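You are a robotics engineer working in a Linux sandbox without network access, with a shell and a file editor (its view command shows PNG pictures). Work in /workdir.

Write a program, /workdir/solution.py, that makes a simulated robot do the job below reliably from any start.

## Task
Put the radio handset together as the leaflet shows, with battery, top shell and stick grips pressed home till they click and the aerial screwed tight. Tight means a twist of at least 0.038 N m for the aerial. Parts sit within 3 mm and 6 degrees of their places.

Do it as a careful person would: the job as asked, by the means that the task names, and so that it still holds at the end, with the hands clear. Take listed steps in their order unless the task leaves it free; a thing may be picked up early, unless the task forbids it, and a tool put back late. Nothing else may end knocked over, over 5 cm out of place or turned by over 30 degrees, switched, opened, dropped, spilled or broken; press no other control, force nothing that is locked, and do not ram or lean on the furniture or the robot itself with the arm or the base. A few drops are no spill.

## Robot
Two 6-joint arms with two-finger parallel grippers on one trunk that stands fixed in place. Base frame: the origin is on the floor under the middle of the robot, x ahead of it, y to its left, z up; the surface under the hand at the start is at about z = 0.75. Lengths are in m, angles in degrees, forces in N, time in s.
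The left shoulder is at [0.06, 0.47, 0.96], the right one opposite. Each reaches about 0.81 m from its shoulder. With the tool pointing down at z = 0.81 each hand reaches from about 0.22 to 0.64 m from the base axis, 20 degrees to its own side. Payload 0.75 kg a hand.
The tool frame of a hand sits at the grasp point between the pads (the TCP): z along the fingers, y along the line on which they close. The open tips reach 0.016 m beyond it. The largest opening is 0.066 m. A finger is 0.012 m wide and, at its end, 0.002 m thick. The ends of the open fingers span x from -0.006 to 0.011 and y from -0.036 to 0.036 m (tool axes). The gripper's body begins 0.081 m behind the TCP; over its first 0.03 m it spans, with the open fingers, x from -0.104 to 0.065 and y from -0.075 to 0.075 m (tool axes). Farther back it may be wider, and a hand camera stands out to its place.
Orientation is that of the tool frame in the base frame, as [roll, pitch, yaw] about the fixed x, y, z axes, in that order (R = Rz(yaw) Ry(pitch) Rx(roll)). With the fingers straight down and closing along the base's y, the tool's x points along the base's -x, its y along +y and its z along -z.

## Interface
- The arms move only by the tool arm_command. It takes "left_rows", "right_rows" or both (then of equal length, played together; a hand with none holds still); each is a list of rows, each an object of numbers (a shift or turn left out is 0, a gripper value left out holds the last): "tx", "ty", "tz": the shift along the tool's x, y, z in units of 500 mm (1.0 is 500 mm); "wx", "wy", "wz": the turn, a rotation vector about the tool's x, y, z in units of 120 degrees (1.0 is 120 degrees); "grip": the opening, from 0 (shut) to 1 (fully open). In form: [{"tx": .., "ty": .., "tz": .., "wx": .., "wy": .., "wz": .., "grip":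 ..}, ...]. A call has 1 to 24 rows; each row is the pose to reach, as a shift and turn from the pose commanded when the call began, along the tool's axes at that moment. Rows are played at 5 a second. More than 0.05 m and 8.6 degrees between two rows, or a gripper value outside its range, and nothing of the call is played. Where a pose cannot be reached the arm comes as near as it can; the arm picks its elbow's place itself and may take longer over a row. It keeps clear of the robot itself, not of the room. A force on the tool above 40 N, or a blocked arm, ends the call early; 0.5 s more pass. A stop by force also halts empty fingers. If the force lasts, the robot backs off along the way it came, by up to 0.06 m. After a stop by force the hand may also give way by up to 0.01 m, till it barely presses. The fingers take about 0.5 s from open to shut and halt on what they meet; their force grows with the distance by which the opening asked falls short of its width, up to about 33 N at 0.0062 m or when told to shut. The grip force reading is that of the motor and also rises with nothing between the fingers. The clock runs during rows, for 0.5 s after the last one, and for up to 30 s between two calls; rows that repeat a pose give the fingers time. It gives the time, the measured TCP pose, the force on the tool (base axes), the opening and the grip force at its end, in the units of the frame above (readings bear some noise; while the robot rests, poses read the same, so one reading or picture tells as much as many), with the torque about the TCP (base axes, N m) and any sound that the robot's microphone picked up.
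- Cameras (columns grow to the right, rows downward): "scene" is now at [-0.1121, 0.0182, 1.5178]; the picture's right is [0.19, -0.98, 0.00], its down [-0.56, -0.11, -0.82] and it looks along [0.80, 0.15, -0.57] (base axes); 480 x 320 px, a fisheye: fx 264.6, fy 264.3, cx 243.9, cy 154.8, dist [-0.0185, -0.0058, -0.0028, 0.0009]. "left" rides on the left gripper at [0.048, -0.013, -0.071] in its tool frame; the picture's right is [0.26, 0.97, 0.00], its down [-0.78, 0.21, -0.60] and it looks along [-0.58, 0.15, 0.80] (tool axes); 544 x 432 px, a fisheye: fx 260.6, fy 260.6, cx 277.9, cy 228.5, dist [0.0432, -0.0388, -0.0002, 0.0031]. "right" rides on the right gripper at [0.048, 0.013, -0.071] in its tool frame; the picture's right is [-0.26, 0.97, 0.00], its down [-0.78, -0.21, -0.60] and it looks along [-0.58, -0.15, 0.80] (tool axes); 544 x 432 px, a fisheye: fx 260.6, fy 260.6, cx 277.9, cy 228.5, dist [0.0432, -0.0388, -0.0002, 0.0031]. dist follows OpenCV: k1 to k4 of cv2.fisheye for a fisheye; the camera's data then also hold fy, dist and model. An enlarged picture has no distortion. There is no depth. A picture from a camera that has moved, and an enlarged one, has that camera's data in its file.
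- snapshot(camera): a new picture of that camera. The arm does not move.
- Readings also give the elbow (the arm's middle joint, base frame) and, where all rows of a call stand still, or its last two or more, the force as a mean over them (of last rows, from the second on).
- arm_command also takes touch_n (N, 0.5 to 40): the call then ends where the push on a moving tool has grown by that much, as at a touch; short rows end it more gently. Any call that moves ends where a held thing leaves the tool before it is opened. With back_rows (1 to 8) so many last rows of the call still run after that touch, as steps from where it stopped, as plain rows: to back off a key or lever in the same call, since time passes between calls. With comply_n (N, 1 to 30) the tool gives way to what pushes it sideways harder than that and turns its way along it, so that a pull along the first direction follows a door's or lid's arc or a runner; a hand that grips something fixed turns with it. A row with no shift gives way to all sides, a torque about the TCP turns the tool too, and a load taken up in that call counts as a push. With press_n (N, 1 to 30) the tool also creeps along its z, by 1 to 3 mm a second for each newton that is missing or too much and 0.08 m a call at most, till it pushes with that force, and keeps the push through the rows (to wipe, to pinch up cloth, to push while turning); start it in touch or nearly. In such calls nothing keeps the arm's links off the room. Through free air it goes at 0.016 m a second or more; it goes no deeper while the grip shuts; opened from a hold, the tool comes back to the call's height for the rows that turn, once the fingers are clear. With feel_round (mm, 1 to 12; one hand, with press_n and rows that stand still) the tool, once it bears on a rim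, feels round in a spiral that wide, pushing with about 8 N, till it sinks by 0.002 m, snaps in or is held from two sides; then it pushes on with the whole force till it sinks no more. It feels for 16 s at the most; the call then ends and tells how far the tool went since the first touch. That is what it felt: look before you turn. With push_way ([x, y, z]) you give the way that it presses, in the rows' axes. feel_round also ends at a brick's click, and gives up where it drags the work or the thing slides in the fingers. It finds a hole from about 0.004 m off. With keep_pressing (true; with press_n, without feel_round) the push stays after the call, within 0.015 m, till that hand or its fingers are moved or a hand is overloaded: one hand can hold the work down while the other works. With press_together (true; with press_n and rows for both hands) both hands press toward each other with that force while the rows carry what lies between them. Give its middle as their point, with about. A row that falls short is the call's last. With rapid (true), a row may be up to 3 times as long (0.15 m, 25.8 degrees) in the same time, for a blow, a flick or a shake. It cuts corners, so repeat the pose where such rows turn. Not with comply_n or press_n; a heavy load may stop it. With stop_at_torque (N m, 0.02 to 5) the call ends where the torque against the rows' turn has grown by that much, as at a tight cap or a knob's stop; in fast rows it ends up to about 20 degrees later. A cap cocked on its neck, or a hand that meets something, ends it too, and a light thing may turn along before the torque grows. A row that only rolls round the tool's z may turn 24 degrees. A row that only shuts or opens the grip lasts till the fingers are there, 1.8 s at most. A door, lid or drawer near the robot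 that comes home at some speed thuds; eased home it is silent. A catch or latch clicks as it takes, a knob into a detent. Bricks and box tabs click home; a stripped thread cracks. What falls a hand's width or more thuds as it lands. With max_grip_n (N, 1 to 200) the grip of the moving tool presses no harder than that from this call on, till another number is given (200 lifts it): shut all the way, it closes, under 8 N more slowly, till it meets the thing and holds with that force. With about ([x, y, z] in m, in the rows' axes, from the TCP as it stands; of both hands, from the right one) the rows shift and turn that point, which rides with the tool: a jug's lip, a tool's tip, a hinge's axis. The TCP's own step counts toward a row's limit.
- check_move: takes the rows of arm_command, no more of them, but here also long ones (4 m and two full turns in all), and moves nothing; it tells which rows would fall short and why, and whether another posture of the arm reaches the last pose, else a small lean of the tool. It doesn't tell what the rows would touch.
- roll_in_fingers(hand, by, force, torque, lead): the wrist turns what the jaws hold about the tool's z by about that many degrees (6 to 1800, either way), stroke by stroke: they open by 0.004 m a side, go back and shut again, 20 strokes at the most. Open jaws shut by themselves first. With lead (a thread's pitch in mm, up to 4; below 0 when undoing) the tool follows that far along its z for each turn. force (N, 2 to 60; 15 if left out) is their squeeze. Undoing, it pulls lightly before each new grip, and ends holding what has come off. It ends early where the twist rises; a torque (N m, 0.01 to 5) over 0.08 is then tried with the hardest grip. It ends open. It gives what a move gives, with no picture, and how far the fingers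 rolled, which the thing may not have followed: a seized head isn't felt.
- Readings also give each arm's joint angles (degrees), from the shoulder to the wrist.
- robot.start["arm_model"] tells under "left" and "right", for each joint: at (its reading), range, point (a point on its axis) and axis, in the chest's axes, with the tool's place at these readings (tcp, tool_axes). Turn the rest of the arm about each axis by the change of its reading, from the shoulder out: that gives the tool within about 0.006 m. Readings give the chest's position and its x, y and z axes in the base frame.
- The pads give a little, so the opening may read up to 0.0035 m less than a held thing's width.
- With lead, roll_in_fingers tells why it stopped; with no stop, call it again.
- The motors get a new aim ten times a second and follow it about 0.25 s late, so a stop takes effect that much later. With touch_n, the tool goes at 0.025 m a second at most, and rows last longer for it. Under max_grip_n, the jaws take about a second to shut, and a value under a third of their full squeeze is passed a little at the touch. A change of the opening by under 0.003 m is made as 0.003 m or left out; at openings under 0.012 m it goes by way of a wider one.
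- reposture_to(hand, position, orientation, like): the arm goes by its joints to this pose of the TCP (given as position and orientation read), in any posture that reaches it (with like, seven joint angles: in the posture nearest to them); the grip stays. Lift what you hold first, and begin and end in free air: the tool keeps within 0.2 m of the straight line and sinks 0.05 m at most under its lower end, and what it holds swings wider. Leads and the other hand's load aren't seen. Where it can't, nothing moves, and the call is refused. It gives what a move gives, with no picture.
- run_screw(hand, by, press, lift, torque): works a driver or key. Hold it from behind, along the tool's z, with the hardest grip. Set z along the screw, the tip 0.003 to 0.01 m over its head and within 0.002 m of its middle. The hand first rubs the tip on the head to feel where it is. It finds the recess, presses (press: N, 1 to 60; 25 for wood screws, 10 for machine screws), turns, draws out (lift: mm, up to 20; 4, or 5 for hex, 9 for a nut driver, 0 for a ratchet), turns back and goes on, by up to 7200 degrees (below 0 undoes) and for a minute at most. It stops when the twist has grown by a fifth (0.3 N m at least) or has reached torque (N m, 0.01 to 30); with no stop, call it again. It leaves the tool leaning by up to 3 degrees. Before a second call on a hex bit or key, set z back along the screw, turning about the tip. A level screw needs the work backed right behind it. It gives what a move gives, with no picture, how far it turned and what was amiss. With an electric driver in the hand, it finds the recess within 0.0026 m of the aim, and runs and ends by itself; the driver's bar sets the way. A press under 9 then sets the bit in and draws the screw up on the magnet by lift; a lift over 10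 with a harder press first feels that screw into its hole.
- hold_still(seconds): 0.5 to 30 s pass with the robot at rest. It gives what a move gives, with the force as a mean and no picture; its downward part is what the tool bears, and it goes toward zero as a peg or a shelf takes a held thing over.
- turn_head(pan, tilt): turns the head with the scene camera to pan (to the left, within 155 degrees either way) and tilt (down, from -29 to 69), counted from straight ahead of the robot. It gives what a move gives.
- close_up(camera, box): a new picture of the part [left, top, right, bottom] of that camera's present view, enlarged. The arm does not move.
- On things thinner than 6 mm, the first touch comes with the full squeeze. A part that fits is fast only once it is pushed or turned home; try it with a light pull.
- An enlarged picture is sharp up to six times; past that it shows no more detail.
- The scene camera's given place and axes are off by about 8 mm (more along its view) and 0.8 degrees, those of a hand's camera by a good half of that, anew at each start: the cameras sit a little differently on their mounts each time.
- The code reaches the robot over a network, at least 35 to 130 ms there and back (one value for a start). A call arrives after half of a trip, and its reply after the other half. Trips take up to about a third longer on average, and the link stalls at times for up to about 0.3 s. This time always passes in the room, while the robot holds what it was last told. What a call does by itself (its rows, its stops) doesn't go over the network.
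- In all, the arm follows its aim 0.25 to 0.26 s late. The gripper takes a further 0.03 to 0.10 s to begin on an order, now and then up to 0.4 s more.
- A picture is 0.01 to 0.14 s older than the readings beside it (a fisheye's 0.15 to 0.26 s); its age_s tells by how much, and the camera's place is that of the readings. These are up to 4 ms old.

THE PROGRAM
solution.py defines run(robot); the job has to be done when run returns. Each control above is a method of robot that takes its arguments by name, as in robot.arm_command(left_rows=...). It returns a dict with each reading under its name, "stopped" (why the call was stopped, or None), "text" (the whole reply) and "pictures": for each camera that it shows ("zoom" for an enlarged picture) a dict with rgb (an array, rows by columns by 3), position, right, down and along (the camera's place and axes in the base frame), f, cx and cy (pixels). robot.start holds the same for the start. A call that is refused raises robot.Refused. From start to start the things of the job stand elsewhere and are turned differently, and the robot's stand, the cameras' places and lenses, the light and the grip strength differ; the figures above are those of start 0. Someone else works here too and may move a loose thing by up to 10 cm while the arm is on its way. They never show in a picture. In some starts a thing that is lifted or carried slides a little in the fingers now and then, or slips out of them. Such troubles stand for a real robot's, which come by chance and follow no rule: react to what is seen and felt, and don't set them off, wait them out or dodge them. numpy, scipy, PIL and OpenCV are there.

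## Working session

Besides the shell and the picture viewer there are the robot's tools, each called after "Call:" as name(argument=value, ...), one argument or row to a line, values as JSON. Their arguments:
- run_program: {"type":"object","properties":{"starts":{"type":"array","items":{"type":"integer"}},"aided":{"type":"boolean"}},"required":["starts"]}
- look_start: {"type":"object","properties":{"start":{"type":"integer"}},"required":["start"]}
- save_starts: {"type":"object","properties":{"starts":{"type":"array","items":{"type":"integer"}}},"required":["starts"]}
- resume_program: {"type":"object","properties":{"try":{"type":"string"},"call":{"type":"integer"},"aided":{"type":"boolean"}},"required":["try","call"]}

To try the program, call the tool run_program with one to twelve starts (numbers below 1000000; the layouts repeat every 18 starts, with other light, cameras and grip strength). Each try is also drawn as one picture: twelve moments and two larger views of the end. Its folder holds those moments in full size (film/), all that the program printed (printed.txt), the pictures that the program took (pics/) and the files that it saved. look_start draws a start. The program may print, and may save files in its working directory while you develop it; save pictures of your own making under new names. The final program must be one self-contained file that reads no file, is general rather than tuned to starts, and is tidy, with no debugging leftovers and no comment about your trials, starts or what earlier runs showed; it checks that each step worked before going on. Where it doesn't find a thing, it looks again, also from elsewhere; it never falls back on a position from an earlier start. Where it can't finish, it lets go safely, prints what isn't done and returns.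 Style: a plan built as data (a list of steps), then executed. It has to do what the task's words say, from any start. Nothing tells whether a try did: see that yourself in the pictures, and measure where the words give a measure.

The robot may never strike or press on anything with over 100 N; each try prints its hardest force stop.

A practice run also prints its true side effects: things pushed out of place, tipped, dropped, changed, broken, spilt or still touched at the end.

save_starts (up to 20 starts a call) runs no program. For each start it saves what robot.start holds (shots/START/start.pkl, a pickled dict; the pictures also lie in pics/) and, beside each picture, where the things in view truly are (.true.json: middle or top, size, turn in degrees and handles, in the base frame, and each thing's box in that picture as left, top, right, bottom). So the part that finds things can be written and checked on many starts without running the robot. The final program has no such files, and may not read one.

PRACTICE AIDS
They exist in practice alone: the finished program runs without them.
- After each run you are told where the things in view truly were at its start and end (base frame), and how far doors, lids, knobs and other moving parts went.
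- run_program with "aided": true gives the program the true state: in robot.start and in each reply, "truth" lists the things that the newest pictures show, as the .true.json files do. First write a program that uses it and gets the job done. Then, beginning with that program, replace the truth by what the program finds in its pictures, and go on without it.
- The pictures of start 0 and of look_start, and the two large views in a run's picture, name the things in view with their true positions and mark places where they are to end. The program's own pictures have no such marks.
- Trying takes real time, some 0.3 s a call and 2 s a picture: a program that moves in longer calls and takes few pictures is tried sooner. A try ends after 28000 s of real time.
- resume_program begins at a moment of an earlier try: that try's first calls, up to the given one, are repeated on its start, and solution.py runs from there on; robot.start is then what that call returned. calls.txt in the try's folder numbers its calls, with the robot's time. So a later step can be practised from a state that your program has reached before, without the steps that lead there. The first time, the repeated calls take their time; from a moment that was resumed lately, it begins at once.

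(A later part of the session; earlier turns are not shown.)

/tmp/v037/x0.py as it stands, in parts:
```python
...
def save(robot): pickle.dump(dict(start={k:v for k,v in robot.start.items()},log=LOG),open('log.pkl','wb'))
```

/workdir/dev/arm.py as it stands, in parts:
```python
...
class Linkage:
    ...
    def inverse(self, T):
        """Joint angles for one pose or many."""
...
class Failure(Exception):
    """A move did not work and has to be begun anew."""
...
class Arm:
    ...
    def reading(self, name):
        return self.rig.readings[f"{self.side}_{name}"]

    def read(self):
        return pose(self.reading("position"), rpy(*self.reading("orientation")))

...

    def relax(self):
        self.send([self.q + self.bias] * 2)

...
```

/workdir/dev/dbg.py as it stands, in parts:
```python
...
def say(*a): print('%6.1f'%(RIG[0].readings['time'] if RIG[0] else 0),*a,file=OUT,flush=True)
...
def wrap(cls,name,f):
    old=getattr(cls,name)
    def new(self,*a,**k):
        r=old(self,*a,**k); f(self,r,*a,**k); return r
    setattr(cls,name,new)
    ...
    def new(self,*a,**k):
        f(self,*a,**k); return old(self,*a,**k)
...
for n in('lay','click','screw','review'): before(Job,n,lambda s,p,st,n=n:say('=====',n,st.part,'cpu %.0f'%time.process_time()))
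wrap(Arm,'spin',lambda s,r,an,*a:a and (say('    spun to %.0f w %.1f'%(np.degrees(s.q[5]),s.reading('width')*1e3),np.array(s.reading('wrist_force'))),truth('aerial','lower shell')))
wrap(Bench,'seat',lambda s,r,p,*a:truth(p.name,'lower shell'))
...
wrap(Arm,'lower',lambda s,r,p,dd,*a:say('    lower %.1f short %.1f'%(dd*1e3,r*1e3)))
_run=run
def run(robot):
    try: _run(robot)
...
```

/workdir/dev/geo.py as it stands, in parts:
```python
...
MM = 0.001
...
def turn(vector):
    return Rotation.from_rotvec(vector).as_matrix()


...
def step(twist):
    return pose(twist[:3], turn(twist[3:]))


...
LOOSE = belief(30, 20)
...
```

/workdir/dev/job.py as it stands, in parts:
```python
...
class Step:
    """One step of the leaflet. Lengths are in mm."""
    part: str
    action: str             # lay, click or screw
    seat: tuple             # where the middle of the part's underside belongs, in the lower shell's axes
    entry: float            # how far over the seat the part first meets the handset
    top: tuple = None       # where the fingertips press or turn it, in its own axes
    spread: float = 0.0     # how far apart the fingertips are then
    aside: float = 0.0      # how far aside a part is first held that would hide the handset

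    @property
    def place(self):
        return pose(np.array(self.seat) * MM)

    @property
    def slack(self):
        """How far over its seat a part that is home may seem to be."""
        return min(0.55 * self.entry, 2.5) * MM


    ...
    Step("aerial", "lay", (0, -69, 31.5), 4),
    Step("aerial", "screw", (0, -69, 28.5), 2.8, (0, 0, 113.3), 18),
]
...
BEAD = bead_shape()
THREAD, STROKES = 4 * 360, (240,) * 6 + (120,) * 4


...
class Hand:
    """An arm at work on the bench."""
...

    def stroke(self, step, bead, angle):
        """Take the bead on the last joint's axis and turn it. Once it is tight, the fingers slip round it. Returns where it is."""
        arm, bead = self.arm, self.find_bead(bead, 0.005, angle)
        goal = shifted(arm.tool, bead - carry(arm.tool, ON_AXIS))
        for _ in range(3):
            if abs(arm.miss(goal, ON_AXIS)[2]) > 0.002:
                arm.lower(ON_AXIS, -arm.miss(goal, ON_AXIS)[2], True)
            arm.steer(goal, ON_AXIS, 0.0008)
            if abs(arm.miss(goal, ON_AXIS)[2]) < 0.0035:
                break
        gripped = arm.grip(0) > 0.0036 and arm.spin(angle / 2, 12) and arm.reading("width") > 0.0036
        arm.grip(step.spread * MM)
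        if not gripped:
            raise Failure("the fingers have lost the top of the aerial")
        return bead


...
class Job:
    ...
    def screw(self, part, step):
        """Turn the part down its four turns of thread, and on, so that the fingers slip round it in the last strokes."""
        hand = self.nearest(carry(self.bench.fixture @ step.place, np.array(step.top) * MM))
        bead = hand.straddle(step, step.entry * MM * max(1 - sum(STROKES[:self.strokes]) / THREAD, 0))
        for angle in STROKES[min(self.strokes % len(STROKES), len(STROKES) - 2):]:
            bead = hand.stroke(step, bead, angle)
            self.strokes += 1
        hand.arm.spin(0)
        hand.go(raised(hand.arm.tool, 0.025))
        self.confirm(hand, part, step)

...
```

```bash
cd /workdir; cp solution.py /tmp/dbg_solution.py; cat > solution.py <<'E'
import numpy as np
from scipy.spatial.transform import Rotation
def run(robot):
    s=robot.start
    side=min(('left','right'),key=lambda h:s[h+'_width'])
    OPEN=0.018/0.066
    def go(rows): return robot.arm_command(**{side+'_rows':rows})
    def twist(r):
        z=Rotation.from_euler('xyz',r[side+'_orientation'],degrees=True).as_matrix()[:,2]
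        return np.dot(r[side+'_ft_torque'],z)
    def spin(a,n): return go([dict(wz=a*(k+1)/n/120) for k in range(n)])
    for grip in (OPEN,0,OPEN,0,OPEN,0):
        spin(-60,4); go([dict(grip=grip)]*2)
        rs=[spin(10,2) for _ in range(6)]
        still=[twist(robot.hold_still(seconds=0.5)) for _ in range(8)]
        print('shut' if grip==0 else 'open','w %.1f'%(rs[-1][side+'_width']*1e3),np.round([twist(r) for r in rs],2),'still %.3f +- %.3f'%(np.mean(still),np.std(still)),[r[side+'_joint angles'][-1] for r in rs],[l for r in rs for l in r['text'].split('\n') if 'heard' in l])
        go([dict(grip=OPEN)]*2)
    spin(-60,4)
    r=robot.roll_in_fingers(hand=side,by=60,force=33,torque=0.038,lead=0.7)
    print([l for l in r['text'].split('\n') if not l.startswith(('left_','right_','chest','head'))])
E
```

```text
(no output)
```

Call:
resume_program(
  try="042_start535",
  call=445,
  aided=true,
)

```text
start 535: the program ran to its end; ended at 938 s after 104 calls; force stops 0; side effects: handset aerial is still touched; picture: runs/043_start535/film.png
truly, at the start (base frame, m): circuit board middle [0.4, 0.12, 0.786], turned -90.0 degrees; lamp button middle [0.298, -0.284, 0.773], turned 80.0 degrees; block battery middle [0.445, -0.113, 0.773], turned 40.0 degrees; top shell middle [0.402, -0.312, 0.771], turned 71.0 degrees; stick grip middle [0.499, -0.245, 0.759], turned -8.0 degrees; stick grip middle [0.255, -0.157, 0.773], turned -168.0 degrees; aerial middle [0.325, -0.272, 0.822], turned -90.0 degrees; lower shell middle [0.365, -0.05, 0.781], turned -90.0 degrees; handset job board middle [0.355, -0.05, 0.761], turned -90.0 degrees; plush flower middle [0.592, -0.249, 0.768]; artificial plant middle [0.583, -0.116, 0.781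], turned -129.0 degrees; striped plush pig middle [0.684, -0.251, 0.776]; drive stick middle [0.712, -0.304, 0.787], turned to -0.0 degrees (shut 0.0, open 25.0); radio handset leaflet middle [0.631, 0.351, 0.883], turned -89.0 degrees; remote control middle [0.741, -0.271, 0.761], turned -136.0 degrees; radio car middle [0.74, -0.447, 0.777], turned 72.0 degrees
truly, at the end (base frame, m): circuit board middle [0.365, -0.071, 0.789], turned -90.0 degrees; lamp button middle [0.365, -0.071, 0.788], turned -159.0 degrees; block battery middle [0.365, -0.001, 0.776], turned -90.0 degrees; top shell middle [0.365, -0.05, 0.785], turned -90.0 degrees; stick grip middle [0.365, -0.048, 0.805], turned 36.0 degrees; stick grip middle [0.365, -0.094, 0.805], turned -170.0 degrees; aerial middle [0.365, -0.119, 0.851], turned -90.0 degrees; lower shell middle [0.365, -0.05, 0.781], turned -90.0 degrees; handset job board middle [0.355, -0.05, 0.761], turned -90.0 degrees; artificial plant middle [0.583, -0.116, 0.781], turned -129.0 degrees; plush flower middle [0.592, -0.249, 0.768]; striped plush pig middle [0.684, -0.251, 0.776]; plush puppy middle [0.74, -0.119, 0.768]
truly, parts that move: drive stick turns from 0 (shut) to 25 (open) degrees: -0 at the start, -0 to -0 on the way, -0 at the end; front wheels turns from 0 (shut) to 360 (open) degrees: 0 at the start, 0 to 0 on the way, 0 at the end; rear wheels turns from 0 (shut) to 360 (open) degrees: 0 at the start, 0 to 0 on the way, 0 at the end
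open w 18.4 [-0.18 -0.15 -0.12 -0.13 -0.15 -0.15] still -0.141 +- 0.020 [9.5, 19.5, 29.5, 39.3, 49.5, 59.2] []
shut w 5.5 [-0.18 -0.22 -0.21 -0.2  -0.2  -0.18] still -0.128 +- 0.016 [9.7, 19.0, 29.4, 39.0, 49.1, 59.5] []
open w 18.4 [-0.13 -0.11 -0.13 -0.12 -0.16 -0.09] still -0.105 +- 0.017 [9.4, 19.8, 29.6, 39.6, 49.5, 59.7] []
shut w 5.5 [-0.18 -0.18 -0.19 -0.17 -0.2  -0.18] still -0.127 +- 0.013 [9.4, 19.3, 29.4, 39.5, 49.4, 59.6] []
open w 18.4 [-0.18 -0.16 -0.1  -0.1  -0.09 -0.11] still -0.122 +- 0.020 [9.5, 19.6, 29.5, 39.7, 49.5, 59.5] []
shut w 5.5 [-0.15 -0.26 -0.21 -0.19 -0.19 -0.14] still -0.124 +- 0.028 [9.3, 19.1, 29.2, 39.2, 49.6, 59.6] []
['time: 938.5', 'fingers rolled: 0.0', 'strokes: 1', 'stopped: the grip shut on nothing']
```

```bash
cd /workdir; cat > solution.py <<'E'
import numpy as np
from scipy.spatial.transform import Rotation
def run(robot):
    s=robot.start
    side=min(('left','right'),key=lambda h:s[h+'_width'])
    OPEN=0.018/0.066
    def go(rows,**k): return robot.arm_command(**{side+'_rows':rows},**k)
    def twist(r):
        z=Rotation.from_euler('xyz',r[side+'_orientation'],degrees=True).as_matrix()[:,2]
        return -np.dot(r[side+'_ft_torque'],z)
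    def spin(a,n,**k): return go([dict(wz=a*(k+1)/n/120) for k in range(n)],**k)
    for a,n in ((3,1),(8,1),(15,1),(15,2)):
        out=[]
        for grip in (OPEN,0,OPEN,0):
            spin(-8*a-3,6); spin(3,1); go([dict(grip=grip)]*2)
            rs=[spin(a,n) for _ in range(8)]; t=[twist(r) for r in rs]
            out.append('%s %.3f+-%.3f'%('shut' if grip==0 else 'open',np.mean(t),np.std(t)))
            go([dict(grip=OPEN)]*2)
        print(a,n,out,rs[-1][side+'_width'])
    for lim in (0.3,0.2,0.15,0.1,0.07,0.05,0.03):
        spin(-60,4); go([dict(grip=0)]*2)
        r=spin(60,6,stop_at_torque=lim); print(lim,r['stopped'],'%.2f'%twist(r),r[side+'_width'])
        go([dict(grip=OPEN)]*2)
        if r['stopped']: break
E
```

```text
(no output)
```

Call:
resume_program(
  try="042_start535",
  call=445,
  aided=true,
)

```text
start 535: the program ran to its end; ended at 1010 s after 220 calls; force stops 0; side effects: none; picture: runs/044_start535/film.png
truly, at the start (base frame, m): circuit board middle [0.4, 0.12, 0.786], turned -90.0 degrees; lamp button middle [0.298, -0.284, 0.773], turned 80.0 degrees; block battery middle [0.445, -0.113, 0.773], turned 40.0 degrees; top shell middle [0.402, -0.312, 0.771], turned 71.0 degrees; stick grip middle [0.499, -0.245, 0.759], turned -8.0 degrees; stick grip middle [0.255, -0.157, 0.773], turned -168.0 degrees; aerial middle [0.325, -0.272, 0.822], turned -90.0 degrees; lower shell middle [0.365, -0.05, 0.781], turned -90.0 degrees; handset job board middle [0.355, -0.05, 0.761], turned -90.0 degrees; plush flower middle [0.592, -0.249, 0.768]; artificial plant middle [0.583, -0.116, 0.781], turned -129.0 degrees; striped plush pig middle [0.684, -0.251, 0.776]; drive stick middle [0.712, -0.304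, 0.787], turned to -0.0 degrees (shut 0.0, open 25.0); radio handset leaflet middle [0.631, 0.351, 0.883], turned -89.0 degrees; remote control middle [0.741, -0.271, 0.761], turned -136.0 degrees; radio car middle [0.74, -0.447, 0.777], turned 72.0 degrees
truly, at the end (base frame, m): circuit board middle [0.365, -0.07, 0.789], turned -90.0 degrees; lamp button middle [0.365, -0.07, 0.788], turned -159.0 degrees; top shell middle [0.365, -0.05, 0.785], turned -91.0 degrees; stick grip middle [0.365, -0.047, 0.805], turned 36.0 degrees; stick grip middle [0.365, -0.093, 0.805], turned -170.0 degrees; aerial middle [0.365, -0.119, 0.851], turned -90.0 degrees; lower shell middle [0.365, -0.05, 0.781], turned -90.0 degrees; handset job board middle [0.355, -0.05, 0.761], turned -90.0 degrees; artificial plant middle [0.583, -0.116, 0.781], turned -129.0 degrees; plush flower middle [0.592, -0.249, 0.768]; striped plush pig middle [0.684, -0.251, 0.776]; plush puppy middle [0.74, -0.119, 0.768]; remote control middle [0.741, -0.271, 0.761], turned -136.0 degrees
truly, parts that move: drive stick turns from 0 (shut) to 25 (open) degrees: -0 at the start, -0 to -0 on the way, -0 at the end
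3 1 ['open 0.128+-0.023', 'shut 0.206+-0.024', 'open 0.120+-0.025', 'shut 0.185+-0.023'] 0.0055
8 1 ['open 0.130+-0.021', 'shut 0.194+-0.018', 'open 0.127+-0.028', 'shut 0.197+-0.051'] 0.0055
15 1 ['open 0.121+-0.033', 'shut 0.186+-0.037', 'open 0.124+-0.023', 'shut 0.192+-0.019'] 0.0055
15 2 ['open 0.130+-0.032', 'shut 0.200+-0.024', 'open 0.130+-0.018', 'shut 0.193+-0.030'] 0.0055
0.3 None 0.21 0.0055
0.2 None 0.18 0.0055
0.15 None 0.19 0.0055
0.1 None 0.15 0.0055
0.07 None 0.19 0.0055
0.05 None 0.23 0.0055
0.03 None 0.18 0.0055
```

```bash
cd /workdir/dev; mkdir -p /tmp/v042 && cp geo.py shapes.py arm.py plan.py world.py job.py dbg.py /tmp/v042/; python3 - <<'E'
def edit(f,*pairs):
    s=open(f).read()
    for a,b in pairs:
        assert s.count(a)==1,a
        s=s.replace(a,b)
    open(f,'w').write(s)
edit('arm.py',
('''    def relax(self):''','''    def drag(self, angle, halts):
        """Turn the last joint slowly to this angle. Returns the mean of the torques against the turn that are read at the halts."""
        torques = []
        for at in np.linspace(math.degrees(self.linkage.inverse(self.aim)[5]), angle, halts + 1)[1:]:
            if not self.spin(at, 12):
                raise Failure("the wrist was stopped in its turn")
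            torques.append(-self.read()[:3, 2] @ self.reading("ft_torque"))
        return np.mean(torques)

    def relax(self):'''))
edit('job.py',
('''    aside: float = 0.0      # how far aside a part is first held that would hide the handset
''','''    aside: float = 0.0      # how far aside a part is first held that would hide the handset
    twist: float = 0.0      # the least twist that counts as tight, in N m
'''),
('(0, 0, 113.3), 18),','(0, 0, 113.3), 18, twist=0.038),'),
('''THREAD, STROKES = 4 * 360, (240,) * 6 + (120,) * 4
''','''THREAD, STROKES, HALTS = 4 * 360, (240,) * 6 + (120,) * 2, 16
'''),
('''    def stroke(self, step, bead, angle):
        """Take the bead on the last joint's axis and turn it. Once it is tight, the fingers slip round it. Returns where it is."""
''','''    def stroke(self, step, bead, angle, halts=1):
        """Take the bead on the last joint's axis and turn it. Once it is tight, the fingers slip round it.
        Returns where it is, and the torque against the turn."""
'''),
('''        gripped = arm.grip(0) > 0.0036 and arm.spin(angle / 2, 12) and arm.reading("width") > 0.0036
        arm.grip(step.spread * MM)
        if not gripped:
            raise Failure("the fingers have lost the top of the aerial")
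        return bead
''','''        torque = arm.drag(angle / 2, halts) if arm.grip(0) > 0.0036 else 0.0
        width = arm.reading("width")
        arm.grip(step.spread * MM)
        if width <= 0.0036:
            raise Failure("the fingers have lost the top of the aerial")
        return bead, torque

    def tighten(self, step, bead):
        """Turn on until the aerial bears its twist: the torque of a stroke, less that of the same stroke with empty fingers."""
        arm, angle = self.arm, STROKES[-1]
        for _ in range(6):
            arm.spin(-angle / 2)
            empty = arm.drag(angle / 2, HALTS)
            bead, torque = self.stroke(step, bead, angle, HALTS)
            if torque - empty >= step.twist:
                return torque - empty
        raise Failure("the aerial does not get tight")
'''),
('''        """Turn the part down its four turns of thread, and on, so that the fingers slip round it in the last strokes."""
''','''        """Turn the part down its four turns of thread, and on till it is tight."""
'''),
('''        for angle in STROKES[min(self.strokes % len(STROKES), len(STROKES) - 2):]:
            bead = hand.stroke(step, bead, angle)
            self.strokes += 1
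''','''        for angle in STROKES[self.strokes:]:
            bead, _ = hand.stroke(step, bead, angle)
            self.strokes += 1
        print(f"The {part.name} bears a twist of {hand.tighten(step, bead):.3f} N m.")
'''))
s=open('dbg.py').read()
s=s.replace("_run=run\n",'''wrap(Arm,'drag',lambda s,r,a,h:say('    drag %d %.3f'%(h,r)))
_straddle=Hand.straddle
def straddle(s,st,rise):
    bead=_straddle(s,st,rise)
    if rise>0.002:
        s.arm.spin(-60); e=s.arm.drag(60,HALTS); bead,t=s.stroke(st,bead,120,HALTS); say('  LOOSE %.3f'%(t-e)); s.arm.spin(0)
    return bead
Hand.straddle=straddle
_run=run
''').replace("wrap(Arm,'spin',lambda s,r,an,*a:a and","wrap(Arm,'spin',lambda s,r,an,*a:0 and")
open('dbg.py','w').write(s)
E
grep -n "def screw" -A14 job.py; ./b dbg.py
```

```text
538:    def screw(self, part, step):
539-        """Turn the part down its four turns of thread, and on till it is tight."""
540-        hand = self.nearest(carry(self.bench.fixture @ step.place, np.array(step.top) * MM))
541-        bead = hand.straddle(step, step.entry * MM * max(1 - sum(STROKES[:self.strokes]) / THREAD, 0))
542-        for angle in STROKES[self.strokes:]:
543-            bead, _ = hand.stroke(step, bead, angle)
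544-            self.strokes += 1
545-        print(f"The {part.name} bears a twist of {hand.tighten(step, bead):.3f} N m.")
546-        hand.arm.spin(0)
547-        hand.go(raised(hand.arm.tool, 0.025))
548-        self.confirm(hand, part, step)
549-
550-    def review(self, part, step):
551-        """Make sure that the parts that were last laid in loose still sit in their places, unless this part covers them. If not, take their steps back."""
552-        bench, laid = self.bench, list(itertools.takewhile(lambda earlier: earlier.action == "lay", reversed(self.done)))
```

Call:
run_program(
  starts=[544,545,546,547,548,549,550,551,553,555,557,560],
  aided=false,
)

```text
start 544: the program ran to its end; ended at 838 s after 500 calls; force stops 0; side effects: none; picture: runs/045_start544/film.png
truly, at the start (base frame, m): circuit board middle [0.4, 0.27, 0.786], turned -90.0 degrees; lamp button middle [0.269, 0.007, 0.773], turned 44.0 degrees; block battery middle [0.448, 0.054, 0.773], turned 97.0 degrees; top shell middle [0.367, -0.188, 0.765], turned 169.0 degrees; stick grip middle [0.476, 0.207, 0.773], turned -39.0 degrees; stick grip middle [0.349, 0.22, 0.773], turned -63.0 degrees; aerial middle [0.325, -0.122, 0.822], turned -90.0 degrees; lower shell middle [0.365, 0.1, 0.781], turned -90.0 degrees; handset job board middle [0.355, 0.1, 0.761], turned -90.0 degrees; artificial plant middle [0.583, 0.034, 0.781], turned -129.0 degrees; plush flower middle [0.592, -0.099, 0.768]; radio handset leaflet middle [0.612, 0.491, 0.883], turned -85.0 degrees; striped plush pig middle [0.684, -0.101, 0.776]; plush puppy middle [0.74, 0.031, 0.768]
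truly, at the end (base frame, m): circuit board middle [0.365, 0.078, 0.789], turned -90.0 degrees; lamp button middle [0.366, 0.078, 0.788], turned 57.0 degrees; block battery middle [0.365, 0.149, 0.776], turned -90.0 degrees; top shell middle [0.365, 0.1, 0.785], turned -90.0 degrees; stick grip middle [0.365, 0.101, 0.805], turned -84.0 degrees; stick grip middle [0.365, 0.055, 0.805], turned -76.0 degrees; aerial middle [0.365, 0.031, 0.851], turned -90.0 degrees; radio handset leaflet middle [0.612, 0.491, 0.883], turned -85.0 degrees
truly, parts that move: drive stick turns from 0 (shut) to 25 (open) degrees: -0 at the start, -0 to -0 on the way, -0 at the end; front wheels turns from 0 (shut) to 360 (open) degrees: 0 at the start, 0 to 0 on the way, 0 at the end
click second stick grip: the second stick grip is not where it was
The aerial bears a twist of 0.062 N m.
The handset is put together.

start 545: the program ran to its end; ended at 816 s after 499 calls; force stops 0; side effects: none; picture: runs/045_start545/film.png
truly, at the start (base frame, m): circuit board middle [0.4, 0.27, 0.786], turned -90.0 degrees; lamp button middle [0.426, 0.073, 0.773], turned -33.0 degrees; block battery middle [0.257, 0.276, 0.773], turned 45.0 degrees; top shell middle [0.43, -0.072, 0.771], turned -90.0 degrees; stick grip middle [0.251, -0.105, 0.773], turned -35.0 degrees; stick grip middle [0.278, -0.173, 0.759], turned 111.0 degrees; aerial middle [0.325, -0.122, 0.822], turned -90.0 degrees; lower shell middle [0.365, 0.1, 0.781], turned -90.0 degrees; handset job board middle [0.355, 0.1, 0.761], turned -90.0 degrees; radio handset leaflet middle [0.618, 0.481, 0.883], turned -92.0 degrees; artificial plant middle [0.583, 0.034, 0.781], turned -129.0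 degrees; plush flower middle [0.592, -0.099, 0.768]
truly, at the end (base frame, m): circuit board middle [0.365, 0.079, 0.789], turned -90.0 degrees; lamp button middle [0.364, 0.079, 0.788], turned -33.0 degrees; block battery middle [0.365, 0.149, 0.776], turned -90.0 degrees; top shell middle [0.365, 0.1, 0.785], turned -90.0 degrees; stick grip middle [0.364, 0.056, 0.805], turned 4.0 degrees; aerial middle [0.365, 0.031, 0.851], turned -90.0 degrees; radio handset leaflet middle [0.618, 0.481, 0.883], turned -92.0 degrees
truly, parts that move: drive stick turns from 0 (shut) to 25 (open) degrees: -0 at the start, -0 to -0 on the way, -0 at the end; front wheels turns from 0 (shut) to 360 (open) degrees: 0 at the start, 0 to 0 on the way, 0 at the end
The aerial bears a twist of 0.057 N m.
The handset is put together.

start 546: the program ran to its end; ended at 810 s after 481 calls; force stops 0; side effects: none; picture: runs/045_start546/film.png
truly, at the start (base frame, m): circuit board middle [0.45, 0.17, 0.786], turned -90.0 degrees; lamp button middle [0.501, 0.113, 0.773], turned 76.0 degrees; block battery middle [0.329, 0.098, 0.773], turned -52.0 degrees; top shell middle [0.455, -0.215, 0.771], turned -88.0 degrees; stick grip middle [0.392, 0.194, 0.773], turned 36.0 degrees; stick grip middle [0.3, -0.204, 0.773], turned 33.0 degrees; aerial middle [0.375, -0.222, 0.822], turned -90.0 degrees; lower shell middle [0.415, 0.0, 0.781], turned -90.0 degrees; handset job board middle [0.405, 0.0, 0.761], turned -90.0 degrees; artificial plant middle [0.633, -0.066, 0.781], turned -129.0 degrees; plush flower middle [0.642, -0.199, 0.768]
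truly, at the end (base frame, m): circuit board middle [0.415, -0.021, 0.789], turned -91.0 degrees; lamp button middle [0.415, -0.021, 0.788], turned 54.0 degrees; block battery middle [0.415, 0.049, 0.776], turned -90.0 degrees; top shell middle [0.415, 0.0, 0.785], turned -91.0 degrees; stick grip middle [0.415, 0.002, 0.805], turned 80.0 degrees; stick grip middle [0.415, -0.044, 0.805], turned 137.0 degrees; aerial middle [0.415, -0.069, 0.851], turned -90.0 degrees
truly, parts that move: drive stick turns from 0 (shut) to 25 (open) degrees: -0 at the start, -0 to -0 on the way, -0 at the end; front wheels turns from 0 (shut) to 360 (open) degrees: 0 at the start, 0 to 0 on the way, 0 at the end; rear wheels turns from 0 (shut) to 360 (open) degrees: 0 at the start, 0 to 0 on the way, 0 at the end
The aerial bears a twist of 0.070 N m.
The handset is put together.

start 547: the program ran to its end; ended at 842 s after 514 calls; force stops 0; side effects: none; picture: runs/045_start547/film.png
truly, at the start (base frame, m): circuit board middle [0.4, 0.22, 0.786], turned -90.0 degrees; lamp button middle [0.271, -0.121, 0.773], turned -163.0 degrees; block battery middle [0.269, 0.162, 0.773], turned 122.0 degrees; top shell middle [0.399, -0.223, 0.769], turned -68.0 degrees; stick grip middle [0.449, 0.008, 0.773], turned 120.0 degrees; stick grip middle [0.266, -0.243, 0.759], turned -171.0 degrees; aerial middle [0.325, -0.172, 0.822], turned -90.0 degrees; lower shell middle [0.365, 0.05, 0.781], turned -90.0 degrees; handset job board middle [0.355, 0.05, 0.761], turned -90.0 degrees; plush flower middle [0.592, -0.149, 0.768]; artificial plant middle [0.583, -0.016, 0.781], turned -129.0 degrees; radio handset leaflet middle [0.613, 0.433,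 0.883], turned -88.0 degrees; striped plush pig middle [0.684, -0.151, 0.776]
truly, at the end (base frame, m): circuit board middle [0.365, 0.029, 0.789], turned -90.0 degrees; lamp button middle [0.365, 0.028, 0.788], turned -54.0 degrees; block battery middle [0.365, 0.099, 0.776], turned -90.0 degrees; top shell middle [0.365, 0.05, 0.785], turned -90.0 degrees; stick grip middle [0.365, 0.052, 0.805], turned 105.0 degrees; stick grip middle [0.365, 0.006, 0.805], turned -66.0 degrees; aerial middle [0.365, -0.019, 0.851], turned -75.0 degrees
truly, parts that move: drive stick turns from 0 (shut) to 25 (open) degrees: -0 at the start, -0 to -0 on the way, -0 at the end; front wheels turns from 0 (shut) to 360 (open) degrees: 0 at the start, 0 to 0 on the way, 0 at the end; rear wheels turns from 0 (shut) to 360 (open) degrees: 0 at the start, 0 to 0 on the way, 0 at the end; light button slides from 0 (shut) to 3 (open) mm: -0 at the start, -0 to -0 on the way, -0 at the end
lay lamp button: the lamp button is not where it was
The aerial bears a twist of 0.057 N m.
The handset is put together.

start 548: the program ran to its end; ended at 243 s after 108 calls; force stops 0; side effects: none; picture: runs/045_start548/film.png
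truly, at the start (base frame, m): circuit board middle [0.4, 0.12, 0.786], turned -90.0 degrees; lamp button middle [0.446, 0.043, 0.773], turned -18.0 degrees; block battery middle [0.266, -0.08, 0.773], turned 76.0 degrees; top shell middle [0.43, -0.239, 0.771], turned 69.0 degrees; stick grip middle [0.25, 0.003, 0.773], turned -144.0 degrees; stick grip middle [0.288, -0.34, 0.759], turned -45.0 degrees; aerial middle [0.325, -0.272, 0.822], turned -90.0 degrees; lower shell middle [0.365, -0.05, 0.781], turned -90.0 degrees; handset job board middle [0.355, -0.05, 0.761], turned -90.0 degrees; artificial plant middle [0.583, -0.116, 0.781], turned -129.0 degrees; radio handset leaflet middle [0.61, 0.341, 0.883], turned -86.0 degrees; plush flower middle [0.592, -0.249, 0.768]
truly, at the end (base frame, m): circuit board middle [0.4, 0.12, 0.786], turned -90.0 degrees; lamp button middle [0.446, 0.043, 0.773], turned -18.0 degrees; block battery middle [0.312, -0.069, 0.777], turned -18.0 degrees; top shell middle [0.43, -0.239, 0.771], turned 69.0 degrees; stick grip middle [0.25, 0.003, 0.773], turned -144.0 degrees; stick grip middle [0.288, -0.34, 0.759], turned -45.0 degrees; aerial middle [0.325, -0.272, 0.822], turned -90.0 degrees
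click battery: the arm was stopped on its way (stopped in row 8 (right hand): the held thing left the tool; the commanded pose is now the measured one)
click battery: the battery is not where it was
click battery: the arm was stopped on its way (stopped in row 15 (right hand): the held thing left the tool; the commanded pose is now the measured one)
click battery: no hand can take the battery where it lies
click battery: no hand can take the battery where it lies
click battery: no hand can take the battery where it lies
click battery: no hand can take the battery where it lies
click battery: no hand can take the battery where it lies
click battery: no hand can take the battery where it lies
click battery: no hand can take the battery where it lies
Not done: click battery, lay circuit board, lay lamp button, click top shell, click first stick grip, click second stick grip, lay aerial, screw aerial

start 549: the program ran to its end; ended at 1030 s after 587 calls; force stops 0; side effects: none; picture: runs/045_start549/film.png
truly, at the start (base frame, m): circuit board middle [0.45, 0.22, 0.786], turned -90.0 degrees; lamp button middle [0.298, -0.086, 0.773], turned 119.0 degrees; block battery middle [0.5, 0.099, 0.773], turned -132.0 degrees; top shell middle [0.481, -0.224, 0.769], turned 139.0 degrees; stick grip middle [0.32, 0.122, 0.773], turned 120.0 degrees; stick grip middle [0.288, 0.062, 0.773], turned 90.0 degrees; aerial middle [0.375, -0.172, 0.822], turned -90.0 degrees; lower shell middle [0.415, 0.05, 0.781], turned -90.0 degrees; handset job board middle [0.405, 0.05, 0.761], turned -90.0 degrees; artificial plant middle [0.633, -0.016, 0.781], turned -129.0 degrees; plush flower middle [0.642, -0.149, 0.768]
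truly, at the end (base frame, m): circuit board middle [0.415, 0.029, 0.789], turned -90.0 degrees; lamp button middle [0.415, 0.029, 0.788], turned 149.0 degrees; block battery middle [0.415, 0.099, 0.776], turned -90.0 degrees; top shell middle [0.415, 0.05, 0.785], turned -90.0 degrees; stick grip middle [0.415, 0.052, 0.805], turned 134.0 degrees; stick grip middle [0.415, 0.006, 0.805], turned 90.0 degrees; aerial middle [0.415, -0.019, 0.851], turned -76.0 degrees
truly, parts that move: drive stick turns from 0 (shut) to 25 (open) degrees: -0 at the start, -0 to -0 on the way, -0 at the end; front wheels turns from 0 (shut) to 360 (open) degrees: 0 at the start, 0 to 0 on the way, 0 at the end; rear wheels turns from 0 (shut) to 360 (open) degrees: 0 at the start, 0 to 0 on the way, 0 at the end
click battery: the battery is not where it was
click battery: the arm was stopped on its way (stopped in row 9 (left hand): the held thing left the tool; the commanded pose is now the measured one)
click battery: the arm was stopped on its way (stopped in row 5 (left hand): the held thing left the tool; the commanded pose is now the measured one)
click battery: the battery lies the other way round
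screw aerial: the wrist was stopped in its turn
The aerial bears a twist of 0.042 N m.
The handset is put together.

start 550: the program ran to its end; ended at 928 s after 559 calls; force stops 1, the hardest at 40 N; side effects: none; picture: runs/045_start550/film.png
truly, at the start (base frame, m): circuit board middle [0.4, 0.22, 0.786], turned -90.0 degrees; lamp button middle [0.283, -0.041, 0.773], turned 24.0 degrees; block battery middle [0.477, 0.218, 0.773], turned -29.0 degrees; top shell middle [0.45, -0.181, 0.771], turned -23.0 degrees; stick grip middle [0.279, -0.223, 0.759], turned 30.0 degrees; stick grip middle [0.424, 0.012, 0.773], turned -149.0 degrees; aerial middle [0.325, -0.172, 0.822], turned -90.0 degrees; lower shell middle [0.365, 0.05, 0.781], turned -90.0 degrees; handset job board middle [0.355, 0.05, 0.761], turned -90.0 degrees; radio handset leaflet middle [0.627, 0.433, 0.883], turned -90.0 degrees; artificial plant middle [0.583, -0.016, 0.781], turned -129.0 degrees
truly, at the end (base frame, m): circuit board middle [0.365, 0.029, 0.789], turned -91.0 degrees; lamp button middle [0.365, 0.029, 0.788], turned 39.0 degrees; block battery middle [0.365, 0.099, 0.776], turned -90.0 degrees; top shell middle [0.365, 0.05, 0.785], turned -91.0 degrees; stick grip middle [0.365, 0.006, 0.805], turned -1.0 degrees; stick grip middle [0.365, 0.052, 0.805], turned -163.0 degrees; aerial middle [0.365, -0.019, 0.851], turned -76.0 degrees; radio handset leaflet middle [0.627, 0.433, 0.883], turned -90.0 degrees
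truly, parts that move: front wheels turns from 0 (shut) to 360 (open) degrees: 0 at the start, 0 to 0 on the way, 0 at the end; drive stick turns from 0 (shut) to 25 (open) degrees: -0 at the start, -0 to -0 on the way, -0 at the end
click battery: the battery does not click home
click top shell: the arm was stopped on its way (stopped in row 11 (right hand): the held thing left the tool; the commanded pose is now the measured one)
The aerial bears a twist of 0.057 N m.
The handset is put together.

start 551: the program ran to its end; ended at 904 s after 556 calls; force stops 0; side effects: none; picture: runs/045_start551/film.png
truly, at the start (base frame, m): circuit board middle [0.5, 0.27, 0.786], turned -90.0 degrees; lamp button middle [0.55, -0.094, 0.773], turned -139.0 degrees; block battery middle [0.576, 0.306, 0.773], turned -166.0 degrees; top shell middle [0.423, -0.218, 0.757], turned 8.0 degrees; stick grip middle [0.339, 0.279, 0.773], turned -91.0 degrees; stick grip middle [0.533, 0.037, 0.773], turned -71.0 degrees; aerial middle [0.425, -0.122, 0.822], turned -90.0 degrees; radio handset leaflet middle [0.726, 0.5, 0.883], turned -90.0 degrees; lower shell middle [0.465, 0.1, 0.781], turned -90.0 degrees; handset job board middle [0.455, 0.1, 0.761], turned -90.0 degrees
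truly, at the end (base frame, m): circuit board middle [0.465, 0.079, 0.789], turned -90.0 degrees; lamp button middle [0.465, 0.079, 0.788], turned -102.0 degrees; block battery middle [0.465, 0.149, 0.776], turned -90.0 degrees; top shell middle [0.465, 0.1, 0.785], turned -90.0 degrees; stick grip middle [0.465, 0.056, 0.805], turned -14.0 degrees; stick grip middle [0.465, 0.102, 0.805], turned -106.0 degrees; aerial middle [0.465, 0.031, 0.851], turned -158.0 degrees
truly, parts that move: drive stick turns from 0 (shut) to 25 (open) degrees: -0 at the start, -0 to -0 on the way, -0 at the end; front wheels turns from 0 (shut) to 360 (open) degrees: 0 at the start, 0 to 0 on the way, 0 at the end; light button slides from 0 (shut) to 3 (open) mm: -0 at the start, -0 to -0 on the way, -0 at the end; rear wheels turns from 0 (shut) to 360 (open) degrees: 0 at the start, 0 to 0 on the way, 0 at the end
lay lamp button: the lamp button is not where it was
click top shell: the arm was stopped on its way (stopped in row 6 (right hand): the held thing left the tool; the commanded pose is now the measured one)
The aerial bears a twist of 0.052 N m.
The handset is put together.

start 553: the program ran to its end; ended at 962 s after 565 calls; force stops 0; side effects: none; picture: runs/045_start553/film.png
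truly, at the start (base frame, m): circuit board middle [0.4, 0.12, 0.786], turned -90.0 degrees; lamp button middle [0.298, -0.284, 0.773], turned 80.0 degrees; block battery middle [0.445, -0.113, 0.773], turned 40.0 degrees; top shell middle [0.402, -0.312, 0.771], turned 71.0 degrees; stick grip middle [0.499, -0.245, 0.759], turned -9.0 degrees; stick grip middle [0.255, -0.157, 0.773], turned -168.0 degrees; aerial middle [0.325, -0.272, 0.822], turned -90.0 degrees; lower shell middle [0.365, -0.05, 0.781], turned -90.0 degrees; handset job board middle [0.355, -0.05, 0.761], turned -90.0 degrees; plush flower middle [0.592, -0.249, 0.768]; striped plush pig middle [0.684, -0.251, 0.776]; drive stick middle [0.712, -0.304, 0.787], turned to -0.0 degrees (shut 0.0, open 25.0); artificial plant middle [0.583, -0.116, 0.781], turned -129.0 degrees; radio car middle [0.739, -0.447, 0.777], turned 72.0 degrees; remote control middle [0.74, -0.271, 0.761], turned -136.0 degrees; front wheels middle [0.755, -0.397, 0.765], turned to 0.0 degrees (shut 0.0, open 360.0)
truly, at the end (base frame, m): circuit board middle [0.365, -0.072, 0.789], turned -90.0 degrees; lamp button middle [0.365, -0.072, 0.788], turned -61.0 degrees; block battery middle [0.365, -0.001, 0.776], turned -90.0 degrees; top shell middle [0.365, -0.05, 0.785], turned -91.0 degrees; stick grip middle [0.365, -0.049, 0.805], turned 22.0 degrees; stick grip middle [0.365, -0.095, 0.805], turned 177.0 degrees; aerial middle [0.365, -0.119, 0.851], turned -91.0 degrees
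truly, parts that move: drive stick turns from 0 (shut) to 25 (open) degrees: -0 at the start, -0 to -0 on the way, -0 at the end; front wheels turns from 0 (shut) to 360 (open) degrees: 0 at the start, 0 to 0 on the way, 0 at the end; rear wheels turns from 0 (shut) to 360 (open) degrees: 0 at the start, 0 to 0 on the way, 0 at the end; light button slides from 0 (shut) to 3 (open) mm: -0 at the start, -0 to -0 on the way, -0 at the end
lay lamp button: the hand's camera does not find the handset
The aerial bears a twist of 0.074 N m.
The handset is put together.

start 555: the program ran to its end; ended at 818 s after 505 calls; force stops 0; side effects: none; picture: runs/045_start555/film.png
truly, at the start (base frame, m): circuit board middle [0.5, 0.12, 0.786], turned -90.0 degrees; lamp button middle [0.415, 0.045, 0.773], turned 18.0 degrees; block battery middle [0.421, 0.105, 0.773], turned -117.0 degrees; top shell middle [0.548, -0.329, 0.764], turned 42.0 degrees; stick grip middle [0.404, -0.124, 0.773], turned -158.0 degrees; stick grip middle [0.336, 0.082, 0.773], turned 62.0 degrees; aerial middle [0.425, -0.272, 0.822], turned -90.0 degrees; lower shell middle [0.465, -0.05, 0.781], turned -90.0 degrees; handset job board middle [0.455, -0.05, 0.761], turned -90.0 degrees
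truly, at the end (base frame, m): circuit board middle [0.465, -0.071, 0.789], turned -90.0 degrees; lamp button middle [0.464, -0.071, 0.788], turned 5.0 degrees; block battery middle [0.465, -0.001, 0.776], turned -90.0 degrees; top shell middle [0.465, -0.05, 0.785], turned -91.0 degrees; stick grip middle [0.465, -0.048, 0.805], turned -159.0 degrees; stick grip middle [0.465, -0.094, 0.805], turned 47.0 degrees; aerial middle [0.465, -0.119, 0.851], turned -78.0 degrees
truly, parts that move: drive stick turns from 0 (shut) to 25 (open) degrees: -0 at the start, -0 to -0 on the way, -0 at the end; front wheels turns from 0 (shut) to 360 (open) degrees: 0 at the start, 0 to 0 on the way, 0 at the end; rear wheels turns from 0 (shut) to 360 (open) degrees: 0 at the start, 0 to 0 on the way, 0 at the end
The aerial bears a twist of 0.072 N m.
The handset is put together.

start 557: the program ran to its end; ended at 807 s after 499 calls; force stops 0; side effects: none; picture: runs/045_start557/film.png
truly, at the start (base frame, m): circuit board middle [0.4, 0.22, 0.786], turned -90.0 degrees; lamp button middle [0.304, -0.112, 0.773], turned -52.0 degrees; block battery middle [0.257, 0.04, 0.773], turned -95.0 degrees; top shell middle [0.413, -0.143, 0.771], turned -56.0 degrees; stick grip middle [0.278, -0.007, 0.773], turned -177.0 degrees; stick grip middle [0.373, -0.252, 0.759], turned -137.0 degrees; aerial middle [0.325, -0.172, 0.822], turned -90.0 degrees; lower shell middle [0.365, 0.05, 0.781], turned -90.0 degrees; handset job board middle [0.355, 0.05, 0.761], turned -90.0 degrees; radio handset leaflet middle [0.644, 0.457, 0.883], turned -90.0 degrees; artificial plant middle [0.583, -0.016, 0.781], turned -129.0 degrees; plush flower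 middle [0.592, -0.149, 0.768]
truly, at the end (base frame, m): circuit board middle [0.365, 0.029, 0.789], turned -90.0 degrees; lamp button middle [0.365, 0.029, 0.788], turned 36.0 degrees; block battery middle [0.365, 0.099, 0.776], turned -90.0 degrees; top shell middle [0.365, 0.05, 0.785], turned -90.0 degrees; stick grip middle [0.365, 0.052, 0.805], turned -164.0 degrees; stick grip middle [0.365, 0.006, 0.805], turned 117.0 degrees; aerial middle [0.365, -0.019, 0.851], turned -75.0 degrees
truly, parts that move: drive stick turns from 0 (shut) to 25 (open) degrees: -0 at the start, -0 to -0 on the way, -0 at the end; light button slides from 0 (shut) to 3 (open) mm: -0 at the start, -0 to -0 on the way, -0 at the end; front wheels turns from 0 (shut) to 360 (open) degrees: 0 at the start, 0 to 0 on the way, 0 at the end; rear wheels turns from 0 (shut) to 360 (open) degrees: 0 at the start, 0 to 0 on the way, 0 at the end
The aerial bears a twist of 0.053 N m.
The handset is put together.

start 560: the program ran to its end; ended at 816 s after 500 calls; force stops 0; side effects: none; picture: runs/045_start560/film.png
truly, at the start (base frame, m): circuit board middle [0.4, 0.17, 0.786], turned -90.0 degrees; lamp button middle [0.417, 0.019, 0.773], turned -4.0 degrees; block battery middle [0.438, 0.092, 0.773], turned -86.0 degrees; top shell middle [0.478, -0.252, 0.767], turned 93.0 degrees; stick grip middle [0.414, -0.056, 0.773], turned 177.0 degrees; stick grip middle [0.449, -0.055, 0.773], turned -173.0 degrees; aerial middle [0.325, -0.222, 0.822], turned -90.0 degrees; lower shell middle [0.365, 0.0, 0.781], turned -90.0 degrees; handset job board middle [0.355, 0.0, 0.761], turned -90.0 degrees; plush flower middle [0.592, -0.199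, 0.768]; artificial plant middle [0.583, -0.066, 0.781], turned -129.0 degrees; striped plush pig middle [0.684, -0.201, 0.776]; drive stick middle [0.712, -0.254, 0.787], turned to -0.0 degrees (shut 0.0, open 25.0); radio handset leaflet middle [0.602, 0.387, 0.883], turned -91.0 degrees; remote control middle [0.741, -0.221, 0.761], turned -136.0 degrees; plush puppy middle [0.74, -0.069, 0.768]
truly, at the end (base frame, m): circuit board middle [0.365, -0.022, 0.789], turned -90.0 degrees; lamp button middle [0.365, -0.022, 0.788], turned -69.0 degrees; block battery middle [0.365, 0.049, 0.776], turned -90.0 degrees; top shell middle [0.365, 0.0, 0.785], turned -90.0 degrees; stick grip middle [0.365, -0.045, 0.805], turned -124.0 degrees; stick grip middle [0.365, 0.001, 0.805], turned -158.0 degrees; aerial middle [0.365, -0.069, 0.851], turned -91.0 degrees; radio handset leaflet middle [0.602, 0.387, 0.883], turned -91.0 degrees
truly, parts that move: drive stick turns from 0 (shut) to 25 (open) degrees: -0 at the start, -0 to -0 on the way, -0 at the end; front wheels turns from 0 (shut) to 360 (open) degrees: 0 at the start, 0 to 0 on the way, 0 at the end
The aerial bears a twist of 0.060 N m.
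The handset is put together.
```

```bash
cd /workdir/runs; for d in 045_*; do echo "$d $(grep LOOSE $d/log.txt | awk '{print $3}' | tr '\n' ' ') | $(grep 'drag 16' $d/log.txt | awk '{print $4}' | tr '\n' ' ')"; done; grep -v '      J' 045_start548/log.txt | awk '$1>85' | grep -v -E '^ *[0-9.]* *[nd] \[|=====' | cut -c1-170 | head -36; grep -v '      J' 045_start549/log.txt | grep -B6 -A4 'wrist was' | cut -c1-220; ls 045_start545/film | tail -4; python3 -c "
from PIL import Image
a=Image.open('045_start545/film.png'); print(a.size)
b=Image.open('045_start548/film.png')
w,h=a.size
m=Image.new('RGB',(w,2*(h-int(h*0.55)))); m.paste(a.crop((0,int(h*0.55),w,h)),(0,0)); m.paste(b.crop((0,int(h*0.55),w,h)),(0,h-int(h*0.55))); m.save('/workdir/m.png')"
```

```text
045_start544 0.014  | 0.086 0.101 0.089 0.151 
045_start545 0.009  | 0.117 0.126 0.123 0.180 
045_start546 0.008  | 0.107 0.115 0.112 0.181 
045_start547 0.013  | 0.126 0.139 0.112 0.169 
045_start548  | 
045_start549 0.003  | 0.125 0.128 0.127 0.169 
045_start550 0.012  | 0.083 0.094 0.087 0.144 
045_start551 0.019  | 0.103 0.122 0.109 0.145 0.102 0.155 
045_start553 0.006  | 0.139 0.144 0.124 0.198 
045_start555 0.008  | 0.135 0.143 0.126 0.198 
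045_start557 0.007  | 0.116 0.123 0.121 0.174 
045_start560 0.015  | 0.106 0.121 0.100 0.160 
  85.4   grip 0.0 -> 25.3  32.7 N
  87.8   TEXT arm_command stopped in row 8 (right hand): the held thing left the tool; the commanded pose is now the measured one
  87.8   FAILURE the arm was stopped on its way (stopped in row 8 (right hand): the held thing left the tool; the commanded pose is now the measured one) @ follow go pick
  99.1  find battery (array([-96.9, -32.1,   0.4]), array([  0. ,   0. , 152.1]))
  99.1  MOVE right True 0.3 lean 5 5
 112.3   fit 9 sight 0.08 [  8.9 -13.6  -2.    1.3   0.3  11.1]
 112.3   FAILURE the battery is not where it was @ sight pick new
 122.6  find battery (array([-104.3, -107.8,    0.8]), array([ -0. ,   0. , 152.6]))
 122.6  MOVE right True 0.3 lean 5 5
 135.4   fit 10 sight 0.77 [-2.1 -0.3 -1.5  0.7  2.5 -0.4]
 139.7   fit 11 sight 0.70 [-0.2 -0.8 -0.4 -1.2  1.1  0. ]
 148.5   grip 0.0 -> 25.5  33.0 N
 154.9   TEXT arm_command stopped in row 15 (right hand): the held thing left the tool; the commanded pose is now the measured one
 154.9   FAILURE the arm was stopped on its way (stopped in row 15 (right hand): the held thing left the tool; the commanded pose is now the measured one) @ follow travel
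 166.8  find battery (array([-54.3, -27.8,  21.1]), array([-79. , -59.6, -26.9]))
 166.8   FAILURE no hand can take the battery where it lies @ bring click new
 177.2  find battery (array([-54.4, -28. ,  21.4]), array([-81.1, -60.1, -24.5]))
 177.2   FAILURE no hand can take the battery where it lies @ bring click new
 186.4  find battery (array([-54.3, -27.8,  21.1]), array([-79. , -59.6, -26.9]))
 186.4   FAILURE no hand can take the battery where it lies @ bring click new
 196.7  find battery (array([-54.3, -27.8,  21.1]), array([-79. , -59.7, -26.9]))
 196.7   FAILURE no hand can take the battery where it lies @ bring click new
 206.2  find battery (array([-54.3, -27.8,  21.1]), array([-79. , -59.5, -27. ]))
 206.2   FAILURE no hand can take the battery where it lies @ bring click new
 218.1  find battery (array([-54.2, -27.8,  21. ]), array([-79. , -59.8, -26.9]))
 218.1   FAILURE no hand can take the battery where it lies @ bring click new
 229.8  find battery (array([-54.5, -27.7,  21.5]), array([-79. , -59.7, -26.9]))
 229.8   FAILURE no hand can take the battery where it lies @ bring click new
 895.7     drag 1 0.138
 897.6   fit 171 find_bead 0.76 [-0.1  0.1 -0.1 -0.   0.   0. ]
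 900.7   fit 172 find_bead 0.79 [-0.6 -1.  -0.1 -0.   0.  -0. ]
 900.7   bead [  3.2 -70.5 141.4] off [ 0.2 -0.1 -1.6]
 902.3   grip 0.0 -> 5.7  29.8 N
 907.1   TEXT arm_command stopped in row 20 (right hand): the held thing left the tool; the commanded pose is now the measured one
 907.1   FAILURE the wrist was stopped in its turn @ drag new stroke
 918.6 ===== review aerial cpu 191
 918.6  >> inspect right
 924.2   fit 174 check 0.81 [ 0.   0.1 -3.2  0.7 -1.4  0. ]
 924.2   CHECK 0.1 -3.2 1.5 handset 0.67
08_466s.png
09_644s.png
10_719s.png
11_816s.png
(1280, 1000)
```

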